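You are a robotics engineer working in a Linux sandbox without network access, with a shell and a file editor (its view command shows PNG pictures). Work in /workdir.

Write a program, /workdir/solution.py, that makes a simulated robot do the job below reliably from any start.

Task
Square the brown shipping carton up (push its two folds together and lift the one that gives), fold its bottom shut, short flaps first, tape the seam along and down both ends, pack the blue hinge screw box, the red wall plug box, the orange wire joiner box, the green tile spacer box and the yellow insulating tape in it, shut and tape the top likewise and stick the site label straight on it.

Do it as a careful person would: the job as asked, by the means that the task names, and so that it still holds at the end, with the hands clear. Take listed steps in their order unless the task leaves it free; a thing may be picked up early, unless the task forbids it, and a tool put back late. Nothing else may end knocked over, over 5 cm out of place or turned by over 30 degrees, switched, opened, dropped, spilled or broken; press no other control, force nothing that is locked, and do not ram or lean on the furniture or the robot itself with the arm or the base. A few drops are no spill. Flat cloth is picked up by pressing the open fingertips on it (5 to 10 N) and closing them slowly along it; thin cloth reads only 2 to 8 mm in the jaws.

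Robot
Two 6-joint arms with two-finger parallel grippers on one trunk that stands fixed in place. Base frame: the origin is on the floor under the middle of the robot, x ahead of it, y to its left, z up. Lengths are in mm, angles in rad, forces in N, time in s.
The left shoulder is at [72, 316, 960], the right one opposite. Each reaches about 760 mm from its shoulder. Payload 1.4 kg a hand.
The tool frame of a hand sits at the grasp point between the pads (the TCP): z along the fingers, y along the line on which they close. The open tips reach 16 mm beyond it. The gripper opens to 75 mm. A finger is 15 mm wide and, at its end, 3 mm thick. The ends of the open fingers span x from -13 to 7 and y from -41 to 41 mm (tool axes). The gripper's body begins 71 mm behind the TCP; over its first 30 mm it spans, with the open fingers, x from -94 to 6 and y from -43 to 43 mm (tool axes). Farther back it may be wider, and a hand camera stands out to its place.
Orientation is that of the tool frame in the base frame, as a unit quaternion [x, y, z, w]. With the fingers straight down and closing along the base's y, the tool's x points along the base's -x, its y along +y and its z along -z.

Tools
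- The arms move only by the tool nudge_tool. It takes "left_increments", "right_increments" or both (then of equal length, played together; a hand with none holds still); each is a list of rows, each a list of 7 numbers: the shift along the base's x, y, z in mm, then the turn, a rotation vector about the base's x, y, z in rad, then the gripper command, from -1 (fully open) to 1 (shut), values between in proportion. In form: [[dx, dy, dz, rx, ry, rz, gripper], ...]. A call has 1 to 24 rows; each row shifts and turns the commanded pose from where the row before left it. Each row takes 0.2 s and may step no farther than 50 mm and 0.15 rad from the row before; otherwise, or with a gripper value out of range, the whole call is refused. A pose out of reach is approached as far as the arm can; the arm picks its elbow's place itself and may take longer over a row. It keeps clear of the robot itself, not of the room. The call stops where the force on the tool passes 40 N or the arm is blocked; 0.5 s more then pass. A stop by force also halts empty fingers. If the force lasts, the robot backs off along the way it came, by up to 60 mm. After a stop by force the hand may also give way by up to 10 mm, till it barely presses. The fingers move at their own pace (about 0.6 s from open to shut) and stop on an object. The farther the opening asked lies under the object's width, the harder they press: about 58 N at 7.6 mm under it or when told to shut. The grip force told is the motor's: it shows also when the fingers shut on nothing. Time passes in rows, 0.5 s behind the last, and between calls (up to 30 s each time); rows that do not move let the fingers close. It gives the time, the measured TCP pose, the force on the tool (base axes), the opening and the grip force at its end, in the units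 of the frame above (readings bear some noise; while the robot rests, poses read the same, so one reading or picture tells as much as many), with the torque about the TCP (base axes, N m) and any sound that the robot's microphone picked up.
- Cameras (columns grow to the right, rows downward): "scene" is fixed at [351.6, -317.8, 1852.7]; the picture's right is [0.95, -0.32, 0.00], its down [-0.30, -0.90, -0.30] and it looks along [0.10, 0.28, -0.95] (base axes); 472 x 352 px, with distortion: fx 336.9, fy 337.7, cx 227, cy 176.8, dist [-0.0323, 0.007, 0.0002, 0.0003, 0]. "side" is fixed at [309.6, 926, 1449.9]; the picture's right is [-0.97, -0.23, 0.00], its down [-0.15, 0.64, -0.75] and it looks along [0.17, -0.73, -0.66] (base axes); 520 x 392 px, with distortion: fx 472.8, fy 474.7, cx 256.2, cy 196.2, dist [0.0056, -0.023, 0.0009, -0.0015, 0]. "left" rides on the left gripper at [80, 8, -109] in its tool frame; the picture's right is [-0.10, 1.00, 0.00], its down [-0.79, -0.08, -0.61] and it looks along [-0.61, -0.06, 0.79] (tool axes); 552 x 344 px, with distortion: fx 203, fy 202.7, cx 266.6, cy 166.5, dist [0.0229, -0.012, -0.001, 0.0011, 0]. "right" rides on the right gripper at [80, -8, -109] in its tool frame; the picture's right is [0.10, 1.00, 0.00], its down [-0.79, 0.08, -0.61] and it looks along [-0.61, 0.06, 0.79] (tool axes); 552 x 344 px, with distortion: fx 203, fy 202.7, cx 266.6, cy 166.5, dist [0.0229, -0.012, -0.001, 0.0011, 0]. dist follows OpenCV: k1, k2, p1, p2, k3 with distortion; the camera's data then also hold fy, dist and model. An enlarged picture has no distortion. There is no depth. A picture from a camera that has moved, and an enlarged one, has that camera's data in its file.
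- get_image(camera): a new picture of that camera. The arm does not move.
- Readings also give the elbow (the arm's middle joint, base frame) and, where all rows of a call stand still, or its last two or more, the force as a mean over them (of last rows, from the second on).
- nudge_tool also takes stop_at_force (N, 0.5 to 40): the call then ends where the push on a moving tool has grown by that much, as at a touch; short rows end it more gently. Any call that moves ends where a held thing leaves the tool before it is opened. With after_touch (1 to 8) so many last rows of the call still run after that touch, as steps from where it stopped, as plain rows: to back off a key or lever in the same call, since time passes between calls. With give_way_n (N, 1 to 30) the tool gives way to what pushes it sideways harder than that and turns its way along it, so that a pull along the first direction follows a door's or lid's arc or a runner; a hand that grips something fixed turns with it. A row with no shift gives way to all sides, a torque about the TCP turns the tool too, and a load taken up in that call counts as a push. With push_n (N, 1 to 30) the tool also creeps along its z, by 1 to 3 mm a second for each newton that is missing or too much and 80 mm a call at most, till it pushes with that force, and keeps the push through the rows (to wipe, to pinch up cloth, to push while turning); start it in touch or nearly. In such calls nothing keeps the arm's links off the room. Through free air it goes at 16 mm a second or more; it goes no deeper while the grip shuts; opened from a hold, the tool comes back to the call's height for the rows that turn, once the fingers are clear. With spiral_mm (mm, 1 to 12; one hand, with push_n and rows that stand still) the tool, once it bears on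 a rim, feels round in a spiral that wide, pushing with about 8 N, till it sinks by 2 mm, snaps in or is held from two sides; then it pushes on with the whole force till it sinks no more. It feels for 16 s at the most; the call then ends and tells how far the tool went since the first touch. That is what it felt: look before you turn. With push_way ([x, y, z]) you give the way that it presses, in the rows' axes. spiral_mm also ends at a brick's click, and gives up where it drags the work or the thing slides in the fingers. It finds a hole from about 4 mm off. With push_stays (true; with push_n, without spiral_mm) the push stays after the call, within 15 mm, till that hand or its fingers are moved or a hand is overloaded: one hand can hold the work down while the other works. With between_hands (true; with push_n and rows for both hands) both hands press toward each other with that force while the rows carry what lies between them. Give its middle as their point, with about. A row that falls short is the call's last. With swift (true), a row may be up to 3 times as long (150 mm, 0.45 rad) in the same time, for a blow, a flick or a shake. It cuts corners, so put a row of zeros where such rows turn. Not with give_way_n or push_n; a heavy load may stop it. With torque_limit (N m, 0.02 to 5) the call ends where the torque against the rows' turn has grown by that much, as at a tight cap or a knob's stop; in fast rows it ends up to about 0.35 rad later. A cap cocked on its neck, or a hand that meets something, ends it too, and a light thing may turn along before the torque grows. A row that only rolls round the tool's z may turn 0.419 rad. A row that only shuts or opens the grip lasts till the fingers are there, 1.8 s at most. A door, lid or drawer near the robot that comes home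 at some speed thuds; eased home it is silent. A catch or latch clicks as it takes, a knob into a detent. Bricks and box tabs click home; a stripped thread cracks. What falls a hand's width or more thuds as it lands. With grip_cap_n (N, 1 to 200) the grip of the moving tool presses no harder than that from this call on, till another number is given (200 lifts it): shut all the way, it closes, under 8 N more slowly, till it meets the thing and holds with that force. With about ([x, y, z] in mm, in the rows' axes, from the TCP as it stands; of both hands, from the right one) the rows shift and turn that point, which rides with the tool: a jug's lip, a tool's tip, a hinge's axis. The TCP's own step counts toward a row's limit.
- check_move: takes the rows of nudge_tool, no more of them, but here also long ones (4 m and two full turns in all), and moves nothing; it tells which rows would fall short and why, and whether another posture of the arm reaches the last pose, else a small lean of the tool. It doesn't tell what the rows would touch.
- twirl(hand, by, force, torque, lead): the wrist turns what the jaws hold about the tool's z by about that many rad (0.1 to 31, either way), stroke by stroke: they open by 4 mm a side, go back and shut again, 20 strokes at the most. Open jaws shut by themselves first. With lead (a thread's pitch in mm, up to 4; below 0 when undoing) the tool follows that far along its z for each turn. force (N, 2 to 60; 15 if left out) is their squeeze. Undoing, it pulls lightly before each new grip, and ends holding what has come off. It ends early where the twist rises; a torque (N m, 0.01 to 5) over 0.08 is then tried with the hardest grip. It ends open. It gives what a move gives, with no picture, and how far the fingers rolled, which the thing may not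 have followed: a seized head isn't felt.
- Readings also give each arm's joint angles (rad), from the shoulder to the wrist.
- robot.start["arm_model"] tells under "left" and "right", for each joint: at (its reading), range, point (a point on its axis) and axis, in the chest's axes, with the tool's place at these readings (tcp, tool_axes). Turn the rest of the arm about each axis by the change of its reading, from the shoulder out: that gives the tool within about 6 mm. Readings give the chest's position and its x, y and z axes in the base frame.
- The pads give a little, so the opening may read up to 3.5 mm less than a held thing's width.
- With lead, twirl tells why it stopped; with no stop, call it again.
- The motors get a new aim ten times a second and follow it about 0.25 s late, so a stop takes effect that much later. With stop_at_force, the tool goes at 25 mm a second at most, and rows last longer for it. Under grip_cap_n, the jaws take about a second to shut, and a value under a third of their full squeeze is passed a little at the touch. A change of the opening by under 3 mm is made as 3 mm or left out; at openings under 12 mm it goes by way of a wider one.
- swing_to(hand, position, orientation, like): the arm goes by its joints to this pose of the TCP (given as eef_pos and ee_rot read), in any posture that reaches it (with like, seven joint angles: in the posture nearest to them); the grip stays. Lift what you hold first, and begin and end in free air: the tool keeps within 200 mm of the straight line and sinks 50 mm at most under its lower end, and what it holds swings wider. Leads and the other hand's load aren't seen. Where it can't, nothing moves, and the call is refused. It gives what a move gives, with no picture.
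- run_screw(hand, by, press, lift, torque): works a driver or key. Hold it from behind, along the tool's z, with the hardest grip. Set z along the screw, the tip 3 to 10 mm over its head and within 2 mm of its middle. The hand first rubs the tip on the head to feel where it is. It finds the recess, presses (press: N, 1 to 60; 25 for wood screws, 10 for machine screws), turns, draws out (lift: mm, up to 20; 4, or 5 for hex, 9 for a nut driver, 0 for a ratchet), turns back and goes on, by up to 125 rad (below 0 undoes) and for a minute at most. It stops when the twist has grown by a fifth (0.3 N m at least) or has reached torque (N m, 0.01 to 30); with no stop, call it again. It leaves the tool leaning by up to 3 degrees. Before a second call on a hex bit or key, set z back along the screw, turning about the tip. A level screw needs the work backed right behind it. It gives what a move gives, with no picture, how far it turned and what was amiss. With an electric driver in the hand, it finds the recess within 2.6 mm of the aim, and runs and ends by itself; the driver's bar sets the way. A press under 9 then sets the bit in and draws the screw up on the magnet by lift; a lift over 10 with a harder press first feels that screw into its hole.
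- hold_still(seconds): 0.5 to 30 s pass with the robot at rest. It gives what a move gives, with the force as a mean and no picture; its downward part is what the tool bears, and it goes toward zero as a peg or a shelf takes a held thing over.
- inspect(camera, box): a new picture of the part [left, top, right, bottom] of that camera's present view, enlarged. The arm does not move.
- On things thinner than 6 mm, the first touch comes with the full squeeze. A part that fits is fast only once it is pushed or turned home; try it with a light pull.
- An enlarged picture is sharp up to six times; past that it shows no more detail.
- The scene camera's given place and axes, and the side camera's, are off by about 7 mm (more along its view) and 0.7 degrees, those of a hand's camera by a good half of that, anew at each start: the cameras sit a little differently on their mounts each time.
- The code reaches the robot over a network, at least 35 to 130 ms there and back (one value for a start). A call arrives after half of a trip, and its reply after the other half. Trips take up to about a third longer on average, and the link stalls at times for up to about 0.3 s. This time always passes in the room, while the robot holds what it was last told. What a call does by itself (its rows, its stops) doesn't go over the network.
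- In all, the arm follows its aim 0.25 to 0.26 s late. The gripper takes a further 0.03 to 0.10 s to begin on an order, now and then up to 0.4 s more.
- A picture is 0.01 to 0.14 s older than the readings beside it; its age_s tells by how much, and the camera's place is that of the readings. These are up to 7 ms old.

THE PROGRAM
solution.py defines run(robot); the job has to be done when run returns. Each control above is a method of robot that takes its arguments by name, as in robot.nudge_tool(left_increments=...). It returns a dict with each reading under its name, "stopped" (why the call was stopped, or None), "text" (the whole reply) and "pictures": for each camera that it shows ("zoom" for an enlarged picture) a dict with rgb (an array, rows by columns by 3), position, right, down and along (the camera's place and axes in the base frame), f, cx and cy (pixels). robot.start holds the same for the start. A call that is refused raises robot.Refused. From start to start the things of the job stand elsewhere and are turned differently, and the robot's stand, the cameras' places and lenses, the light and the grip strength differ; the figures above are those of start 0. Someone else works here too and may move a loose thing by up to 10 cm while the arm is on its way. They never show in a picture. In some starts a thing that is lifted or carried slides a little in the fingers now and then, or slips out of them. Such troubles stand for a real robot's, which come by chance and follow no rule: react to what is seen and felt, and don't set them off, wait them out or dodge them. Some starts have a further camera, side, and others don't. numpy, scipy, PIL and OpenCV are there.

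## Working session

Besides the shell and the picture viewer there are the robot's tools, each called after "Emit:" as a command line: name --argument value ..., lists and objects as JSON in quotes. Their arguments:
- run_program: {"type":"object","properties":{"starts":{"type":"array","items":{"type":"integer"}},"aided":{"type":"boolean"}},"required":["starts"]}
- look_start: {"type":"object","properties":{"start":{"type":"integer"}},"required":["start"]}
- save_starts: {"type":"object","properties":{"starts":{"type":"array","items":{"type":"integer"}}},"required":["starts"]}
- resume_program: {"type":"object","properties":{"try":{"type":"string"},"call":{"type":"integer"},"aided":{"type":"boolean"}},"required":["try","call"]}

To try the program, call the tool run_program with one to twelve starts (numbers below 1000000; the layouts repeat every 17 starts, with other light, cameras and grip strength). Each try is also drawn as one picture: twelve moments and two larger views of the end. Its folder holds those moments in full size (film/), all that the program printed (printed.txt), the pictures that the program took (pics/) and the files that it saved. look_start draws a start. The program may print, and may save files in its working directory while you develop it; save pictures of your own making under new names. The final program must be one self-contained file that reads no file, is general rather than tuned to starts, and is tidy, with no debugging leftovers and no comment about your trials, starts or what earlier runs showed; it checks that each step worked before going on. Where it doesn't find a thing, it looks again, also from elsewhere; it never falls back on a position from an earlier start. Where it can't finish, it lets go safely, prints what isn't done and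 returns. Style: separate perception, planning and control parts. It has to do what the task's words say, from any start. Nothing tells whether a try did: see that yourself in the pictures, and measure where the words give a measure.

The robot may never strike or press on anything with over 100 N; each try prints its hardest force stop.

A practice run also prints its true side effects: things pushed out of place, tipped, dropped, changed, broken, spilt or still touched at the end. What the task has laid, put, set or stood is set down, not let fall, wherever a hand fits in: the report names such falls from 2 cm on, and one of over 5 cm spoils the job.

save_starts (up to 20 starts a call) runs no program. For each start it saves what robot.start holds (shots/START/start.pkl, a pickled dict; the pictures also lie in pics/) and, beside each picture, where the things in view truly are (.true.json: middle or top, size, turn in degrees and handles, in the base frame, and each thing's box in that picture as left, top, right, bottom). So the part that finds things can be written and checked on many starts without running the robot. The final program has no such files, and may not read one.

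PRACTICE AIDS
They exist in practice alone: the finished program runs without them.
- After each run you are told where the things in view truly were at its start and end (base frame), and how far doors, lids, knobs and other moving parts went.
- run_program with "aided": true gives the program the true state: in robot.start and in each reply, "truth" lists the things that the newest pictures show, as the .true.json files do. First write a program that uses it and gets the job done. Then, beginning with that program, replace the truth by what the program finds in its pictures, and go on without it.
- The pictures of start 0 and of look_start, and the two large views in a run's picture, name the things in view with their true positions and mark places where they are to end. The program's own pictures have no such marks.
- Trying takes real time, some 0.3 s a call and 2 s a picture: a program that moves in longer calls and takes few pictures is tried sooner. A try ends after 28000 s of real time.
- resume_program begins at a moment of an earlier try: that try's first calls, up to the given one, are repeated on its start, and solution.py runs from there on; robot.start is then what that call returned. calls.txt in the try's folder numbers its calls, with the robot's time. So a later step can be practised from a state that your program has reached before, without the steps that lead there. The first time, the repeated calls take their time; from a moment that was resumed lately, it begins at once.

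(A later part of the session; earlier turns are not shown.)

```bash
cd /workdir; ls -la . src exp
```

```text
.:
total 116
drwxr-xr-x 11 agent agent  4096 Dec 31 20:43 .
drwxr-xr-x 22 root  root   4096 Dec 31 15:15 ..
drwxr-xr-x  2 agent agent  4096 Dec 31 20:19 __pycache__
-rwxr-xr-x  1 agent agent  2552 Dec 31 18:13 dry.py
drwxr-xr-x  2 agent agent  4096 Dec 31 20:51 exp
-rwxr-xr-x  1 agent agent   181 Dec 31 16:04 lg
-rwxr-xr-x  1 agent agent   288 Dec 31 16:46 mk.sh
drwxr-xr-x  3 agent agent  4096 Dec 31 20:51 old
drwxr-xr-x  2 agent agent  4096 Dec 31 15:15 pics
drwxr-xr-x 61 agent agent  4096 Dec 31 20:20 runs
-rwxr-xr-x  1 agent agent  1128 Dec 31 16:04 sheet.py
drwxr-xr-x 59 agent agent  4096 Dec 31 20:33 shots
-rw-r--r--  1 agent agent 46977 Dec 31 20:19 solution.py
drwxr-xr-x  2 agent agent  4096 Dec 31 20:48 src
drwxr-xr-x  3 agent agent  4096 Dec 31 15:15 start0
drwxr-xr-x  2 agent agent  4096 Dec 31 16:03 v

exp:
total 172
drwxr-xr-x  2 agent agent  4096 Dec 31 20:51 .
drwxr-xr-x 11 agent agent  4096 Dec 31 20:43 ..
-rw-r--r--  1 agent agent  1492 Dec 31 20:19 c1.py
-rw-r--r--  1 agent agent  4155 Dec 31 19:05 common.py
-rw-r--r--  1 agent agent  1533 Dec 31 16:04 e1.py
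-rw-r--r--  1 agent agent  1352 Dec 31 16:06 e2.py
-rw-r--r--  1 agent agent  1011 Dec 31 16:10 e3.py
-rw-r--r--  1 agent agent  1510 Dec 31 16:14 e4.py
-rw-r--r--  1 agent agent   518 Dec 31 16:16 e5.py
-rw-r--r--  1 agent agent   987 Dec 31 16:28 g1.py
-rw-r--r--  1 agent agent   554 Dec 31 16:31 g2.py
-rw-r--r--  1 agent agent  1076 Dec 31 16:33 g3.py
-rw-r--r--  1 agent agent  1090 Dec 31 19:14 h1.py
-rw-r--r--  1 agent agent   789 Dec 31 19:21 h2.py
-rw-r--r--  1 agent agent  1740 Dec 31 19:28 h3.py
-rw-r--r--  1 agent agent  1173 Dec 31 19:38 h4.py
-rw-r--r--  1 agent agent   415 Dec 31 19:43 h5.py
-rw-r--r--  1 agent agent   905 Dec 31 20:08 l1.py
-rw-r--r--  1 agent agent  1614 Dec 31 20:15 l2.py
-rw-r--r--  1 agent agent   713 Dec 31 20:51 layouts.py
-rw-r--r--  1 agent agent 15758 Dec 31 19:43 lib1.py
-rw-r--r--  1 agent agent  2789 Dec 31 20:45 offline.py
-rw-r--r--  1 agent agent  3124 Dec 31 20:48 t_cal.py
-rw-r--r--  1 agent agent  2417 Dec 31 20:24 t_cal2.py
-rw-r--r--  1 agent agent  2130 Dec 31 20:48 t_cal3.py
-rw-r--r--  1 agent agent  1164 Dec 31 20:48 t_cal4.py
-rw-r--r--  1 agent agent  2301 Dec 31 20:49 t_cal5.py
-rw-r--r--  1 agent agent   894 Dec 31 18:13 t_far.py
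-rw-r--r--  1 agent agent  1377 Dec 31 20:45 t_find.py
-rw-r--r--  1 agent agent  2340 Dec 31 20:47 t_finger.py
-rw-r--r--  1 agent agent  1592 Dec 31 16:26 t_gun.py
-rw-r--r--  1 agent agent  1018 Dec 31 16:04 t_ik.py
-rw-r--r--  1 agent agent   626 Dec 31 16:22 t_ortho.py
-rw-r--r--  1 agent agent  1207 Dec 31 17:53 t_route.py
-rw-r--r--  1 agent agent  1242 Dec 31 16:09 t_stiff.py
-rw-r--r--  1 agent agent  2363 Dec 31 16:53 t_turn.py
-rw-r--r--  1 agent agent   874 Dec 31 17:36 t_turn2.py
-rw-r--r--  1 agent agent  1218 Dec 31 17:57 t_turn3.py
-rw-r--r--  1 agent agent   461 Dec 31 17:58 t_turn4.py

src:
total 72
drwxr-xr-x  2 agent agent  4096 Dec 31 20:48 .
drwxr-xr-x 11 agent agent  4096 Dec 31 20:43 ..
-rw-r--r--  1 agent agent  5771 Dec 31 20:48 a_geom.py
-rw-r--r--  1 agent agent  4151 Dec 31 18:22 b_arms.py
-rw-r--r--  1 agent agent  2321 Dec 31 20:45 c_camera.py
-rw-r--r--  1 agent agent  3119 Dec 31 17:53 d_clear.py
-rw-r--r--  1 agent agent  3674 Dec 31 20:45 e_model.py
-rw-r--r--  1 agent agent  4376 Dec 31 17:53 f_route.py
-rw-r--r--  1 agent agent 12384 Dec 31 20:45 g_see.py
-rw-r--r--  1 agent agent  1211 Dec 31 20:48 h_cal.py
-rw-r--r--  1 agent agent  4776 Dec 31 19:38 z_dev.py
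```

```bash
cd /workdir; wc -l src/* exp/*.py; cat src/a_geom.py src/b_arms.py
```

```text
   168 src/a_geom.py
    89 src/b_arms.py
    50 src/c_camera.py
    74 src/d_clear.py
    73 src/e_model.py
    96 src/f_route.py
   220 src/g_see.py
    22 src/h_cal.py
    95 src/z_dev.py
    24 exp/c1.py
    68 exp/common.py
    32 exp/e1.py
    28 exp/e2.py
    17 exp/e3.py
    31 exp/e4.py
    13 exp/e5.py
    27 exp/g1.py
    11 exp/g2.py
    21 exp/g3.py
    18 exp/h1.py
    16 exp/h2.py
    28 exp/h3.py
    19 exp/h4.py
     7 exp/h5.py
    16 exp/l1.py
    27 exp/l2.py
    12 exp/layouts.py
   248 exp/lib1.py
    54 exp/offline.py
    54 exp/t_cal.py
    41 exp/t_cal2.py
    35 exp/t_cal3.py
    20 exp/t_cal4.py
    37 exp/t_cal5.py
    18 exp/t_far.py
    22 exp/t_find.py
    40 exp/t_finger.py
    35 exp/t_gun.py
    23 exp/t_ik.py
    11 exp/t_ortho.py
    18 exp/t_route.py
    27 exp/t_stiff.py
    48 exp/t_turn.py
    15 exp/t_turn2.py
    15 exp/t_turn3.py
    11 exp/t_turn4.py
  2074 total
import collections
import copy
import functools
import itertools
import math
import re
import numpy as np
import cv2
from scipy.optimize import least_squares
from scipy.spatial.distance import cdist
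from scipy.spatial.transform import Rotation

# ======================================================================================
# Geometry
# ======================================================================================
X, Y, Z = np.eye(3)
rad, deg = math.radians, math.degrees


def vec(*v):
    return np.array(v, float)


def unit(v):
    v = np.asarray(v, float)
    return v / max(np.linalg.norm(v), 1e-12)


def norm(v):
    return float(np.linalg.norm(v))


def wrap(a, period=2 * math.pi):
    return (a + period / 2) % period - period / 2


def rot(axis, angle):
    return cv2.Rodrigues(unit(axis) * angle)[0]


def exp_rot(rv):
    return cv2.Rodrigues(np.array(rv, float))[0]


def log_rot(R):
    return Rotation.from_matrix(R).as_rotvec()


class Pose:
    """A rigid frame: position p (mm) and axes R (columns)."""

    def __init__(self, p=(0, 0, 0), R=None):
        self.p = np.array(p, float)
        self.R = np.eye(3) if R is None else np.array(R, float)

    def __mul__(self, other):
        if isinstance(other, Pose):
            return Pose(self.p + self.R @ other.p, self.R @ other.R)
        return np.asarray(other, float) @ self.R.T + self.p

    def inv(self):
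        return Pose(-self.R.T @ self.p, self.R.T)

    def moved(self, d):
        return Pose(self.p + d, self.R)

    def turned(self, R, about):
        return Pose(about + R @ (self.p - about), R @ self.R)

    def blend(self, other, t):
        return Pose(self.p + t * (other.p - self.p), exp_rot(t * log_rot(other.R @ self.R.T)) @ self.R)

    def angle_to(self, other):
        return norm(log_rot(other.R @ self.R.T))

    @property
    def yaw(self):
        return math.atan2(self.R[1, 0], self.R[0, 0])


def flat_pose(x, y, z, yaw):
    return Pose((x, y, z), rot(Z, yaw))


def tool_axes(along, camera_side):
    """Tool axes with the fingers pointing `along` and the hand camera toward `camera_side`."""
    z = unit(along)
    x = unit(np.asarray(camera_side, float) - z * np.dot(camera_side, z))
    return np.column_stack([x, np.cross(z, x), z])


# ======================================================================================
# Arm kinematics (six joints: yaw, three pitches, wrist yaw, roll)
# ======================================================================================
SIDE = {'left': 1.0, 'right': -1.0}
HANDS = ('left', 'right')
JOINT_LOW = vec(-2.58309, -1.53589, 0.03491, -1.53589, 0.03491, -2.05949)
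JOINT_HIGH = vec(3.01942, 2.05949, 3.05433, 1.53589, 3.10669, 2.05949)
UPPER_ARM, FOREARM, FOREARM_BEND = 264.0, math.hypot(245, 60), math.atan2(60, 245)
WRIST_LINK, TCP_FROM_WRIST = 74.0, vec(44.0, 0, 166.3)
TOOL_AT_ZERO = np.array([[0., 0, 1], [0, 1, 0], [-1, 0, 0]])


def arm_base(hand):
    return vec(60, 300 * SIDE[hand], 960)


def arm_frames(hand, q):
    """Shoulder, elbow, wrist-pitch and wrist-centre points, and the tool pose, at joints q."""
    s = SIDE[hand]
    R = rot(Z, -s * q[0])
    shoulder = arm_base(hand) + R @ vec(20, 0, 0)
    R = R @ rot(Y, q[1])
    elbow = shoulder + R @ vec(0, 0, UPPER_ARM)
    R = R @ rot(Y, q[2] - math.pi / 2)
    pitch = elbow + R @ vec(245, 0, 60)
    R = R @ rot(Y, q[3])
    wrist = pitch + R @ vec(WRIST_LINK, 0, 0)
    R = R @ rot(Z, s * (q[4] - math.pi / 2)) @ rot(X, -s * q[5]) @ TOOL_AT_ZERO
    return shoulder, elbow, pitch, wrist, Pose(wrist + R @ TCP_FROM_WRIST, R)


def solve_arm(hand, pose):
    """Joint angles for a tool pose, and the margin to the nearest joint end (negative: out of reach)."""
    s = SIDE[hand]
    w = pose.p - pose.R @ TCP_FROM_WRIST - arm_base(hand)
    yaw = math.atan2(w[1], w[0])
    cy, sy = math.cos(yaw), math.sin(yaw)
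    M = np.array([[cy, sy, 0], [-sy, cy, 0], [0, 0, 1]]) @ pose.R @ TOOL_AT_ZERO.T
    swing = math.asin(max(-1.0, min(1.0, M[1, 0])))
    pitch = math.atan2(-M[2, 0], M[0, 0])
    roll = math.atan2(-M[1, 2], M[1, 1])
    r = math.hypot(w[0], w[1]) - 20 - WRIST_LINK * math.cos(pitch)
    h = w[2] + WRIST_LINK * math.sin(pitch)
    c = (r * r + h * h - UPPER_ARM ** 2 - FOREARM ** 2) / (2 * UPPER_ARM * FOREARM)
    bend = math.acos(max(-1.0, min(1.0, c)))
    shoulder = math.atan2(r, h) - math.atan2(FOREARM * math.sin(bend), UPPER_ARM + FOREARM * math.cos(bend))
    elbow = bend + FOREARM_BEND
    q = vec(-s * yaw, shoulder, elbow, wrap(pitch - shoulder - elbow + math.pi / 2), math.pi / 2 + s * swing, -s * roll)
    margin = min(np.min(q - JOINT_LOW), np.min(JOINT_HIGH - q), bend - 0.12 if c < 1 else -0.12 - (c - 1))
    return q, float(margin)


JOINT_STIFFNESS = vec(80, 80, 80, 10, 10, 10)  # N m / rad


def joint_axes(hand, q):
    """A point on each joint's axis, and the axis."""
    s = SIDE[hand]
    shoulder, elbow, pitch, wrist, tool = arm_frames(hand, q)
    base = rot(Z, -s * q[0])
    across = base @ Y
    swing = s * (base @ rot(Y, q[1] + q[2] + q[3] - math.pi / 2) @ Z)
    points = np.array([arm_base(hand), shoulder, elbow, pitch, wrist, wrist])
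    return points, np.array([-s * Z, across, across, across, swing, -s * tool.R[:, 2]])


def point_jacobian(hand, q, point):
    """Motion of a point on the tool (m) for each joint (rad), 3 x 6."""
    points, axes = joint_axes(hand, q)
    return np.cross(axes, point - points).T / 1000


def pressing(hand, pose, loads):
    """The aim that makes the soft arm rest at `pose` while it exerts the (force, point) loads."""
    q = solve_arm(hand, pose)[0]
    torque = sum(point_jacobian(hand, q, point).T @ np.asarray(force, float) for force, point in loads)
    return arm_frames(hand, q + torque / JOINT_STIFFNESS)[4]


# ======================================================================================
# Control: moving the arms
# ======================================================================================
OPEN, SHUT = -1.0, 1.0


def opening(mm):
    """Gripper command for an opening in mm."""
    return float(np.clip(1 - 2 * mm / 75.0, -1, 1))


class Arms:
    """Keeps track of the commanded poses and turns paths of poses into calls of nudge_tool."""

    def __init__(self, robot):
        self.robot = robot
        self.reply = robot.start
        self.aim = {h: self.read(h) for h in HANDS}
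        self.grip = {h: opening(self.width(h)) for h in HANDS}

    def read(self, hand):
        r = self.reply
        return Pose(r[hand + '_eef_pos'], Rotation.from_quat(r[hand + '_ee_rot']).as_matrix())

    def width(self, hand):
        return self.reply[hand + '_grip_width']

    def force(self, hand):
        return np.array(self.reply.get(hand + '_mean force', self.reply[hand + '_wrist_force']), float)

    def joints(self, hand):
        return np.delete(np.array(self.reply[hand + '_joint angles'], float), 2)

    def rest(self, seconds=0.5):
        self.reply = self.robot.hold_still(seconds=seconds)

    def play(self, paths, grips=None, loose=False, **options):
        """Play one pose per row for each hand in `paths`; returns why it stopped, or None.

        With `loose`, the fingers only guide a thing, so that losing touch with it ends nothing.
        """
        count, first = len(next(iter(paths.values()))), 0
        while first < count:
            rows, last = {}, min(first + 24, count)
            for hand, path in paths.items():
                rows[hand + '_increments'] = []
                for i in range(first, last):
                    if grips and hand in grips:
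                        self.grip[hand] = grips[hand][i]
                    shift, turn = path[i].p - self.aim[hand].p, log_rot(path[i].R @ self.aim[hand].R.T)
                    shift, turn = shift * min(1, 49.9 / max(norm(shift), 1)), turn * min(1, 0.149 / max(norm(turn), 0.1))
                    rows[hand + '_increments'].append([round(float(v), 5) for v in (*shift, *turn, self.grip[hand])])
                    self.aim[hand] = Pose(self.aim[hand].p + shift, exp_rot(turn) @ self.aim[hand].R)
            self.reply = self.robot.nudge_tool(**rows, **options)
            why = self.reply['stopped']
            short = [h for h in paths if h + ' hand out of reach' in self.reply['text']]
            for hand in paths if why else short:
                self.aim[hand] = self.read(hand)
            if why and loose and 'left the tool' in why:
                last = min(first + int(re.search(r'in row (\d+)', self.reply['text']).group(1)), count - 1)
                loose = last > first
            elif why or short:
                return why or 'fell short'
            first = last
        return None

    def move(self, left=None, right=None, step=30.0, turn=0.13, **options):
        """Go through poses on straight lines; with both hands, their poses are reached together."""
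        goals = {h: g if isinstance(g, list) else [g] for h, g in (('left', left), ('right', right)) if g is not None}
        legs = max(len(g) for g in goals.values())
        paths = {h: [] for h in goals}
        at = {h: self.aim[h] for h in goals}
        for k in range(legs):
            to = {h: g[min(k, len(g) - 1)] for h, g in goals.items()}
            n = max(max(norm(to[h].p - at[h].p) / step, at[h].angle_to(to[h]) / turn) for h in goals)
            n = max(1, math.ceil(n - 1e-6))
            for h in goals:
                paths[h] += [at[h].blend(to[h], (i + 1) / n) for i in range(n)]
            at = to
        return self.play(paths, **options)

    def go(self, hand, goal, **options):
        return self.move(**{hand: goal}, **options)

    def set_grip(self, rows=1, cap=None, loose=False, **grips):
        options = {'loose': loose} if cap is None else {'loose': loose, 'grip_cap_n': cap}
        return self.play({h: [self.aim[h]] * rows for h in grips}, {h: [g] * rows for h, g in grips.items()}, **options)
```

```bash
cd /workdir; cat src/c_camera.py src/d_clear.py src/e_model.py src/f_route.py src/h_cal.py src/z_dev.py
```

```text
# ======================================================================================
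# Perception: cameras
# ======================================================================================
TABLE_Z = 740.0


class View:
    """A picture with the pinhole camera that took it."""

    def __init__(self, picture):
        self.rgb = np.ascontiguousarray(picture['rgb'])
        axes = np.column_stack([picture['right'], picture['down'], picture['along']])
        self.pose = Pose(picture['position'], Rotation.from_matrix(axes).as_matrix())
        self.K = np.array([[picture['f'], 0, picture['cx']], [0, picture.get('fy', picture['f']), picture['cy']], [0, 0, 1.]])
        self.dist = np.array(picture.get('dist', np.zeros(5)), float)
        self.size = self.rgb.shape[1::-1]

    def project(self, points):
        c = self.pose.inv() * np.asarray(points, float)
        depth = np.maximum(c[..., 2], 1e-3)
        x, y = np.clip(c[..., 0] / depth, -9, 9), np.clip(c[..., 1] / depth, -9, 9)
        k1, k2, p1, p2 = self.dist[:4]
        r2 = np.minimum(x * x + y * y, 2.8)
        g = 1 + k1 * r2 + k2 * r2 * r2
        u = x * g + 2 * p1 * x * y + p2 * (r2 + 2 * x * x)
        v = y * g + p1 * (r2 + 2 * y * y) + 2 * p2 * x * y
        return np.stack([self.K[0, 0] * u + self.K[0, 2], self.K[1, 1] * v + self.K[1, 2]], -1)

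    def normalised(self, pixels):
        pixels = np.asarray(pixels, float)
        return cv2.undistortPoints(pixels.reshape(-1, 1, 2), self.K, self.dist).reshape(pixels.shape)

    def rays(self, pixels):
        n = self.normalised(pixels)
        return np.concatenate([n, np.ones(n.shape[:-1] + (1,))], -1) @ self.pose.R.T

    def on_level(self, pixels, z):
        d = self.rays(pixels)
        return self.pose.p + d * ((z - self.pose.p[2]) / d[..., 2])[..., None]

    def inside(self, pixels, margin=0):
        return np.all((pixels >= margin) & (pixels <= np.array(self.size) - 1 - margin), -1)

    def sample(self, points):
        """Colours at a 2-D array of points in space, and which of the points the picture shows."""
        pixels = self.project(points).astype(np.float32)
        seen = self.inside(pixels, 1) & ((points - self.pose.p) @ self.pose.R[:, 2] > 20)
        return cv2.remap(self.rgb, pixels[..., 0], pixels[..., 1], cv2.INTER_LINEAR), seen


# ======================================================================================
# Planning: clearance between the arms and the room
# ======================================================================================
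class Box:
    """An obstacle: a box of the given size round a pose."""

    def __init__(self, pose, size):
        self.pose, self.half = pose, np.array(size, float) / 2

    def distance(self, points):
        d = np.abs((points - self.pose.p) @ self.pose.R) - self.half
        return np.linalg.norm(np.maximum(d, 0), axis=-1) + np.minimum(d.max(-1), 0)


class Boxes:
    """Many boxes, measured against in one go."""

    def __init__(self, boxes):
        self.R = np.array([b.pose.R for b in boxes])
        self.p = np.array([b.pose.p for b in boxes])[:, None]
        self.half = np.array([b.half for b in boxes])[:, None]

    def clearance(self, balls):
        d = np.abs((balls[:, :3] - self.p) @ self.R) - self.half
        return float((np.sqrt((np.maximum(d, 0) ** 2).sum(-1)) + np.minimum(d.max(-1), 0) - balls[:, 3]).min())


def beads(a, b, radius, gap):
    """Balls (x, y, z, radius) along a line."""
    a, b = np.asarray(a, float), np.asarray(b, float)
    t = np.linspace(0, 1, max(2, math.ceil(norm(b - a) / gap) + 1))[:, None]
    return np.column_stack([a + t * (b - a), np.full(len(t), float(radius))])


@functools.lru_cache(maxsize=None)
def hand_balls(width):
    """Balls that outline the hand in its tool frame, at an opening in mm."""
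    parts = []
    for s in (-1, 1):
        inner, outer = s * (width / 2 + 1.5), s * (width / 2 + 25)
        for tip, root in (((4, inner, 14), (4, inner, -68)), ((4, inner, 14), (4, outer, -60)),
                          ((-9, inner, 14), (-25, inner, -22)), ((-25, inner, -22), (-88, inner, -66)),
                          ((-9, inner, 14), (-40, outer, -62)), ((4, outer, -62), (-88, outer, -66))):
            parts.append(beads(tip, root, 1.5, 9))
        parts += [beads((-4, s * 33, -84), (-84, s * 33, -84), 12, 16)]
    parts += [beads((x, -17, -84), (x, 17, -84), 12, 17) for x in (-4, -84)]
    parts += [beads((-44, 0, -110), (-44, 0, -166), 33, 20), beads((0, 0, -135), (80, 0, -130), 8, 12),
              beads((88, -8, -124), (88, 8, -124), 20, 16)]
    return np.vstack(parts)


def link_balls(hand, q):
    shoulder, elbow, pitch, wrist, _ = arm_frames(hand, q)
    motor = wrist + 55 * SIDE[hand] * joint_axes(hand, q)[1][4]
    return np.vstack([beads(shoulder + 0.3 * (elbow - shoulder), elbow, 42, 45), beads(elbow, pitch, 40, 40),
                      beads(pitch, motor, 38, 35), beads(wrist, motor, 34, 30)])


def placed(balls, pose):
    return np.column_stack([pose * balls[:, :3], balls[:, 3]])


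def clearance(balls, boxes):
    return min((float((b.distance(balls[:, :3]) - balls[:, 3]).min()) for b in boxes), default=999.0)


def gap_between(a, b):
    return float((cdist(a[:, :3], b[:, :3]) - a[:, 3:] - b[:, 3]).min())


TABLE = Box(Pose((600, 0, TABLE_Z - 50)), (900, 2000, 100))
TRUNK = [Box(Pose((60, 0, 870)), (160, 800, 100)), Box(Pose((40, 0, 1100)), (100, 100, 500))]


# ======================================================================================
# The things of the job
# ======================================================================================
CARD = 3.5                            # thickness of the carton's board
HALF_L, HALF_W = 121.75, 86.75        # from the carton's middle to the mid-planes of its walls
LONG_HINGE, SHORT_HINGE = 51.0, 47.0  # from the carton's middle to the flap creases
FLAP = 86.0
TOP, END, FLANK = LONG_HINGE + CARD / 2, HALF_L + CARD / 2, HALF_W + CARD / 2
FLAT_TOP = 753.5                      # height of the flat carton's upper face
UP, FOLDED = (0, 0, 0, 0), (90, 90, 90, 90)


class Carton:
    """The carton in its own frame: x across the seam, y along it, z toward the flaps that are worked on.

    Flap angles are in degrees, in the order near, far, left, right; shear is the short walls' slant.
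    """

    def __init__(self, pose, upper=UP, lower=UP, shear=0.0):
        self.pose, self.upper, self.lower, self.shear = pose, tuple(upper), tuple(lower), shear

    def but(self, **changes):
        return Carton(**{**vars(self), **changes})

    def boxes(self):
        across = rot(Z, self.shear) @ X
        walls = ((-HALF_W * across, -X, HALF_L, LONG_HINGE), (HALF_W * across, X, HALF_L, LONG_HINGE),
                 (HALF_L * Y, np.cross(Z, across), HALF_W, SHORT_HINGE), (-HALF_L * Y, np.cross(across, Z), HALF_W, SHORT_HINGE))
        boxes = []
        for (middle, out, span, hinge), upper, lower in zip(walls, self.upper, self.lower):
            axes = np.column_stack([out, np.cross(Z, out), Z])
            boxes.append(Box(self.pose * Pose(middle, axes), (CARD, 2 * span + CARD, 2 * hinge)))
            for up, angle in ((1, upper), (-1, lower)):
                R = axes @ rot(Y, -up * rad(angle))
                boxes.append(Box(self.pose * Pose(middle + up * hinge * Z + R @ (up * FLAP / 2 * Z), R), (CARD, 2 * span - 8, FLAP)))
        return boxes


def flat_carton_boxes(pose):
    """The upper layer of the flat carton, round the middle of the slot between its two panels."""
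    boxes = []
    for y, z, length, hinge in ((85, -4.5, 170, SHORT_HINGE), (-120, -CARD / 2, 240, LONG_HINGE)):
        boxes.append(Box(pose * Pose((0, y, z)), (2 * hinge, length, CARD)))
        boxes += [Box(pose * Pose((s * (hinge + FLAP / 2), y, z)), (FLAP, length - 5, CARD)) for s in (-1, 1)]
    return boxes


def corners(size):
    return np.array([[x, y, z] for x in (-1, 1) for y in (-1, 1) for z in (-1, 1)]) * np.array(size, float) / 2


def ring(centre, radius):
    turn = np.linspace(0, 2 * math.pi, 32, endpoint=False)
    return np.array(centre, float) + radius * np.column_stack([np.cos(turn), np.sin(turn), 0 * turn])


Goods = collections.namedtuple('Goods', 'name size hue round')
GOODS = (Goods('blue hinge screw box', (90, 52, 38), (100, 125, 115), False),
         Goods('red wall plug box', (95, 55, 40), (-10, 4, 100), False),
         Goods('orange wire joiner box', (75, 48, 36), (5, 16, 135), False),
         Goods('green tile spacer box', (85, 54, 34), (50, 95, 60), False),
         Goods('yellow insulating tape', (56, 56, 19), (18, 36, 135), True))

# The tape gun's frame sits in the middle of its handle: x toward the roller, z along the roll's axis.
GUN_Z, GUN_WEIGHT, GUN_RED = 769.0, 3.9, (-8, 7, 100)
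HANDLE, HUB, HUB_RADIUS = (130, 22, 28), vec(136, 25, 26), 36.0
ROLLER, GUN_MASS_CENTRE, GUN_TOE = vec(235, -33, 0), vec(115, 15, 0), vec(245, 0, -29)

# The label's frame has x along it, away from the free end that overhangs the feeder.
LABEL, LABEL_Z = (114, 76, 0.2), 815.0
FEEDER = Box(Pose((26, 0, -38)), (120, 118, 75))


# ======================================================================================
# Planning: free routes in joint space
# ======================================================================================
class Blocked(Exception):
    """A step of the job can't be done."""


LEVER = vec(520, 520, 420, 280, 200, 90)  # mm that the hand moves, at most, for 1 rad of each joint
SWING_LIMIT = rad(84)
ROUTE_LOW, ROUTE_HIGH = vec(-1.4, -1, 0.45, -1.44, 0.3, -1.96), vec(1.4, 1.5, 2.7, 1.44, 2.84, 1.96)


def reach_margin(hand, pose):
    """Joint angles for a pose, and how far (rad) they are from any end or from the wrist's dead point."""
    q, margin = solve_arm(hand, pose)
    return q, min(margin, SWING_LIMIT - abs(q[4] - math.pi / 2))


class Space:
    """What one arm, with the given outline of its hand, has to keep clear of."""

    def __init__(self, hand, outline, boxes, other_arm=None):
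        self.hand, self.outline, self.other_arm = hand, outline, other_arm
        self.boxes = Boxes(list(boxes) + TRUNK + [TABLE])

    def balls(self, q):
        return np.vstack([placed(self.outline, arm_frames(self.hand, q)[4]), link_balls(self.hand, q)])

    def clearance(self, q):
        balls = self.balls(q)
        room = self.boxes.clearance(balls)
        return room if self.other_arm is None else min(room, gap_between(balls, self.other_arm))

    def fits(self, pose, margin, room):
        q, spare = reach_margin(self.hand, pose)
        return spare >= margin and self.clearance(q) >= room

    def route(self, start, goal, wanted=25.0):
        """Joint waypoints from start to goal; near a tight end the route only has to gain room."""
        ends = [(q, self.clearance(q)) for q in (start, goal)]
        rng = np.random.default_rng(1)

        def length(a, b):
            return norm((a - b) * LEVER)

        def reach(a, b):
            """The share of the straight way from a to b that is free."""
            t, last, whole = 0.0, 0.0, max(length(a, b), 1e-6)
            while last < 1:
                q = a + t * (b - a)
                spare = self.clearance(q) - min([wanted] + [c - 2 + 0.05 * length(q, e) for e, c in ends])
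                if spare < 0:
                    break
                t, last = min(1.0, t + max(8.0, 0.6 * spare) / whole), t
            return last

        def grow(tree, target):
            """Extend the tree's nearest branch toward the target; True when it gets there."""
            branch = tree[int(np.argmin(np.linalg.norm((np.array([b[-1] for b in tree]) - target) * LEVER, axis=1)))]
            share = reach(branch[-1], target)
            if share > 0:
                tree.append(branch + [branch[-1] + (share if share == 1 else 0.8 * share) * (target - branch[-1])])
            return share == 1

        def shortened(path):
            for _ in range(120):
                i, j = sorted(rng.integers(0, len(path) - 1, 2))
                whole = rng.random() < 0.5
                a, b = (path[i], path[j + 1]) if whole else (path[k] + rng.random() * (path[k + 1] - path[k]) for k in (i, j))
                if i < j and reach(a, b) == 1:
                    path = path[:i + 1] + ([] if whole else [a, b]) + path[j + 1:]
            return path

        if reach(start, goal) == 1:
            return [goal]
        trees = [[[start]], [[goal]]]
        for turn in range(3000):
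            own, other = trees[turn % 2], trees[1 - turn % 2]
            centre = own[rng.integers(len(own))][-1] if rng.random() < 0.6 else start + rng.random() * (goal - start)
            target = centre + rng.normal(size=6) * rng.uniform(20, 130) / LEVER.clip(250)
            grow(own, np.clip(target, ROUTE_LOW, ROUTE_HIGH))
            if grow(other, own[-1][-1]):
                return shortened(trees[0][-1] + trees[1][-1][-2::-1])[1:]
        raise Blocked('no free way for the %s arm' % self.hand)

    def poses(self, start, goal):
        """The route as tool poses, about a row apart."""
        out = []
        for q in self.route(start, goal):
            a, b = arm_frames(self.hand, start)[4], arm_frames(self.hand, q)[4]
            n = math.ceil(max(norm(a.p - b.p) / 36, a.angle_to(b) / 0.12, np.abs(q - start).max() / 0.14, 1))
            out += [arm_frames(self.hand, start + (q - start) * (i + 1) / n)[4] for i in range(n)]
            start = q
        return out


# ======================================================================================
# Perception: calibration of the cameras and the joints against each other
# ======================================================================================
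MOUNT = {'left': Pose((80.1, 7.9, -109.1), exp_rot((-0.4967, -0.5475, 1.6014))),
         'right': Pose((80.1, -7.9, -109.1), exp_rot((-0.5334, -0.484, 1.4153)))}
FINGER_EDGES = (((5.5, 41, 13.5), (5.5, 45.1, -10.2)), ((5.5, 45.1, -10.2), (5.5, 55, -34)), ((-6.5, 37.5, 14.8), (-25.6, 37.5, -10.7)))


def find_mount(hand, views):
    """The hand camera's place in the tool frame, from the outline of the open fingers in its pictures."""
    blend = copy.copy(views[0])
    blend.rgb = np.mean([v.rgb for v in views], 0)
    tool = blend.pose * MOUNT[hand].inv()
    lines = [(vec(*a) * (1, s, 1), vec(*b) * (1, s, 1)) for a, b in FINGER_EDGES for s in (-1, 1)]

    def fingers(shift):
        return [Box(tool * Pose((a + b) / 2 + shift, tool_axes(b - a, X)), (0, 0, norm(b - a))) for a, b in lines]

    shift, share = fit_edges([blend], fingers, (0, 0, 0), (3.5, 3.5, 3.5), piece=8)
    return MOUNT[hand].moved(-shift) if share > 0.7 else MOUNT[hand]


# ---- development helpers (never part of the final program) ----
import json, pickle, traceback
np.set_printoptions(precision=1, suppress=True, linewidth=200)
_LOG = open('log.txt', 'w')
def log(*a):
    print(*a, file=_LOG); _LOG.flush()

class Spy:
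    """Wraps the robot, logging each call and keeping the newest truth."""
    def __init__(self, robot):
        self._r = robot; self.start = robot.start; self.Refused = robot.Refused
        self.n = 0; self.truth = {}; self.shots = 0; self.last = robot.start; self.hist = []; self.cams = dict(robot.start.get('pictures', {}))
        self._take(robot.start)
    def _take(self, r):
        for t in r.get('truth', []):
            self.truth[t['name'].replace('brown shipping ', '')] = dict(t, n=self.n)
    def __getattr__(self, name):
        f = getattr(self._r, name)
        def call(**kw):
            r = f(**kw); self.n += 1; self._take(r)
            self.hist.append((self.n, name, kw, {k: v for k, v in r.items() if k != 'pictures'}))
            if 'left_eef_pos' in r:
                self.last = r
                extra = [l for l in r['text'].split('\n') if not l.startswith(('left_', 'right_', 'chest', 'time_s')) and 'joints allow' not in l]
                s = ''
                for h in ('left', 'right'):
                    s += ' %s %s F%s w%.1f' % (h[0].upper(), np.array(r[h + '_eef_pos']), np.array(r.get(h + '_mean force', r[h + '_wrist_force'])), r[h + '_grip_width'])
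                log('  #%d t%.0f %s%s' % (self.n, r['time_s'], name[:5], s), *extra)
            return r
        return call
    def cam(self, name):
        if name not in self.cams: self.cams[name] = self.get_image(camera=name)['pictures'][name]
        return self.cams[name]
    def dump(self):
        pickle.dump(self.hist, open('hist.pkl', 'wb'))
    def carton(self, tag=''):
        s = []
        for k, t in sorted(self.truth.items()):
            if t['n'] != self.n: continue
            if k == 'carton': s.insert(0, 'carton %s yaw %s tilt %s' % (t['centre'], t['yaw'], t['tilt']))
            elif 'now' in t: s.append('%s=%g' % (''.join(w[0] for w in k.split()[1:]), t['now']))
        log('CARTON', tag, ' '.join(s))
    def snap(self, name, cam='scene', at=None, size=500):
        """Picture of a camera; with `at`, enlarged round that point to show `size` mm."""
        if at is None:
            p = self.get_image(camera=cam)['pictures'][cam]
        else:
            c = self.cam(cam) if cam in ('scene', 'side') else self.get_image(camera=cam)['pictures'][cam]; h, w = c['rgb'].shape[:2]
            d = np.array(at, float) - c['position']; z = d @ c['along']
            u = c['cx'] + c['f'] * (d @ c['right']) / z; v = c['cy'] + c['f'] * (d @ c['down']) / z
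            a = min(c['f'] * size / z / 2, w / 2 - 1); b = a * h / w
            u = np.clip(u, a, w - a); v = np.clip(v, b, h - b)
            p = self.inspect(camera=cam, box=[int(u - a), int(v - b), int(u + a), int(v + b)])['pictures']['zoom']
        self.shots += 1
        cv2.imwrite('s%03d_%s_%s.png' % (self.shots, name, cam), p['rgb'][..., ::-1])
        pickle.dump((p, {k: v for k, v in self.last.items() if k != 'pictures'}, dict(self.truth)), open('s%03d_%s_%s.pkl' % (self.shots, name, cam), 'wb'))
        return p

def dev_run(robot, body):
    spy = Spy(robot)
    try:
        body(spy)
    except Exception:
        log(traceback.format_exc()); print(traceback.format_exc().splitlines()[-1])
    spy.dump()

def resume(r, run, call):
    """Arms with the aims that they had after that call of an earlier try."""
    import glob
    A = Arms(r)
    H = pickle.load(open(glob.glob('/workdir/runs/%03d_*/hist.pkl' % run)[0], 'rb'))
    base = H[0][1] if H[0][0] == 0 else None
    if base is None:
        st = pickle.load(open('/workdir/shots/8/start.pkl', 'rb'))
        base = ({h: (np.array(st[h + '_eef_pos']), Rotation.from_quat(st[h + '_ee_rot']).as_matrix()) for h in HANDS}, {h: -1 for h in HANDS})
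    aim = {h: Pose(*base[0][h]) for h in HANDS}; grip = dict(base[1])
    for e in H:
        if e[0] == 0 or e[0] > call: continue
        n, name, kw, rep = e
        for h in HANDS:
            rows = kw.get(h + '_increments', []) if name == 'nudge_tool' else []
            for row in rows:
                aim[h] = Pose(aim[h].p + row[:3], exp_rot(row[3:6]) @ aim[h].R); grip[h] = row[6]
            if rows and (rep['stopped'] or h + ' hand out of reach' in rep['text']):
                aim[h] = Pose(rep[h + '_eef_pos'], Rotation.from_quat(rep[h + '_ee_rot']).as_matrix())
    A.aim, A.grip = aim, grip
    r.hist = [e for e in H if e[0] <= call]; r.n = call
    return A

def fresh(r):
    A = Arms(r)
    r.hist.append((0, ({h: (A.aim[h].p, A.aim[h].R) for h in HANDS}, dict(A.grip))))
    return A
```

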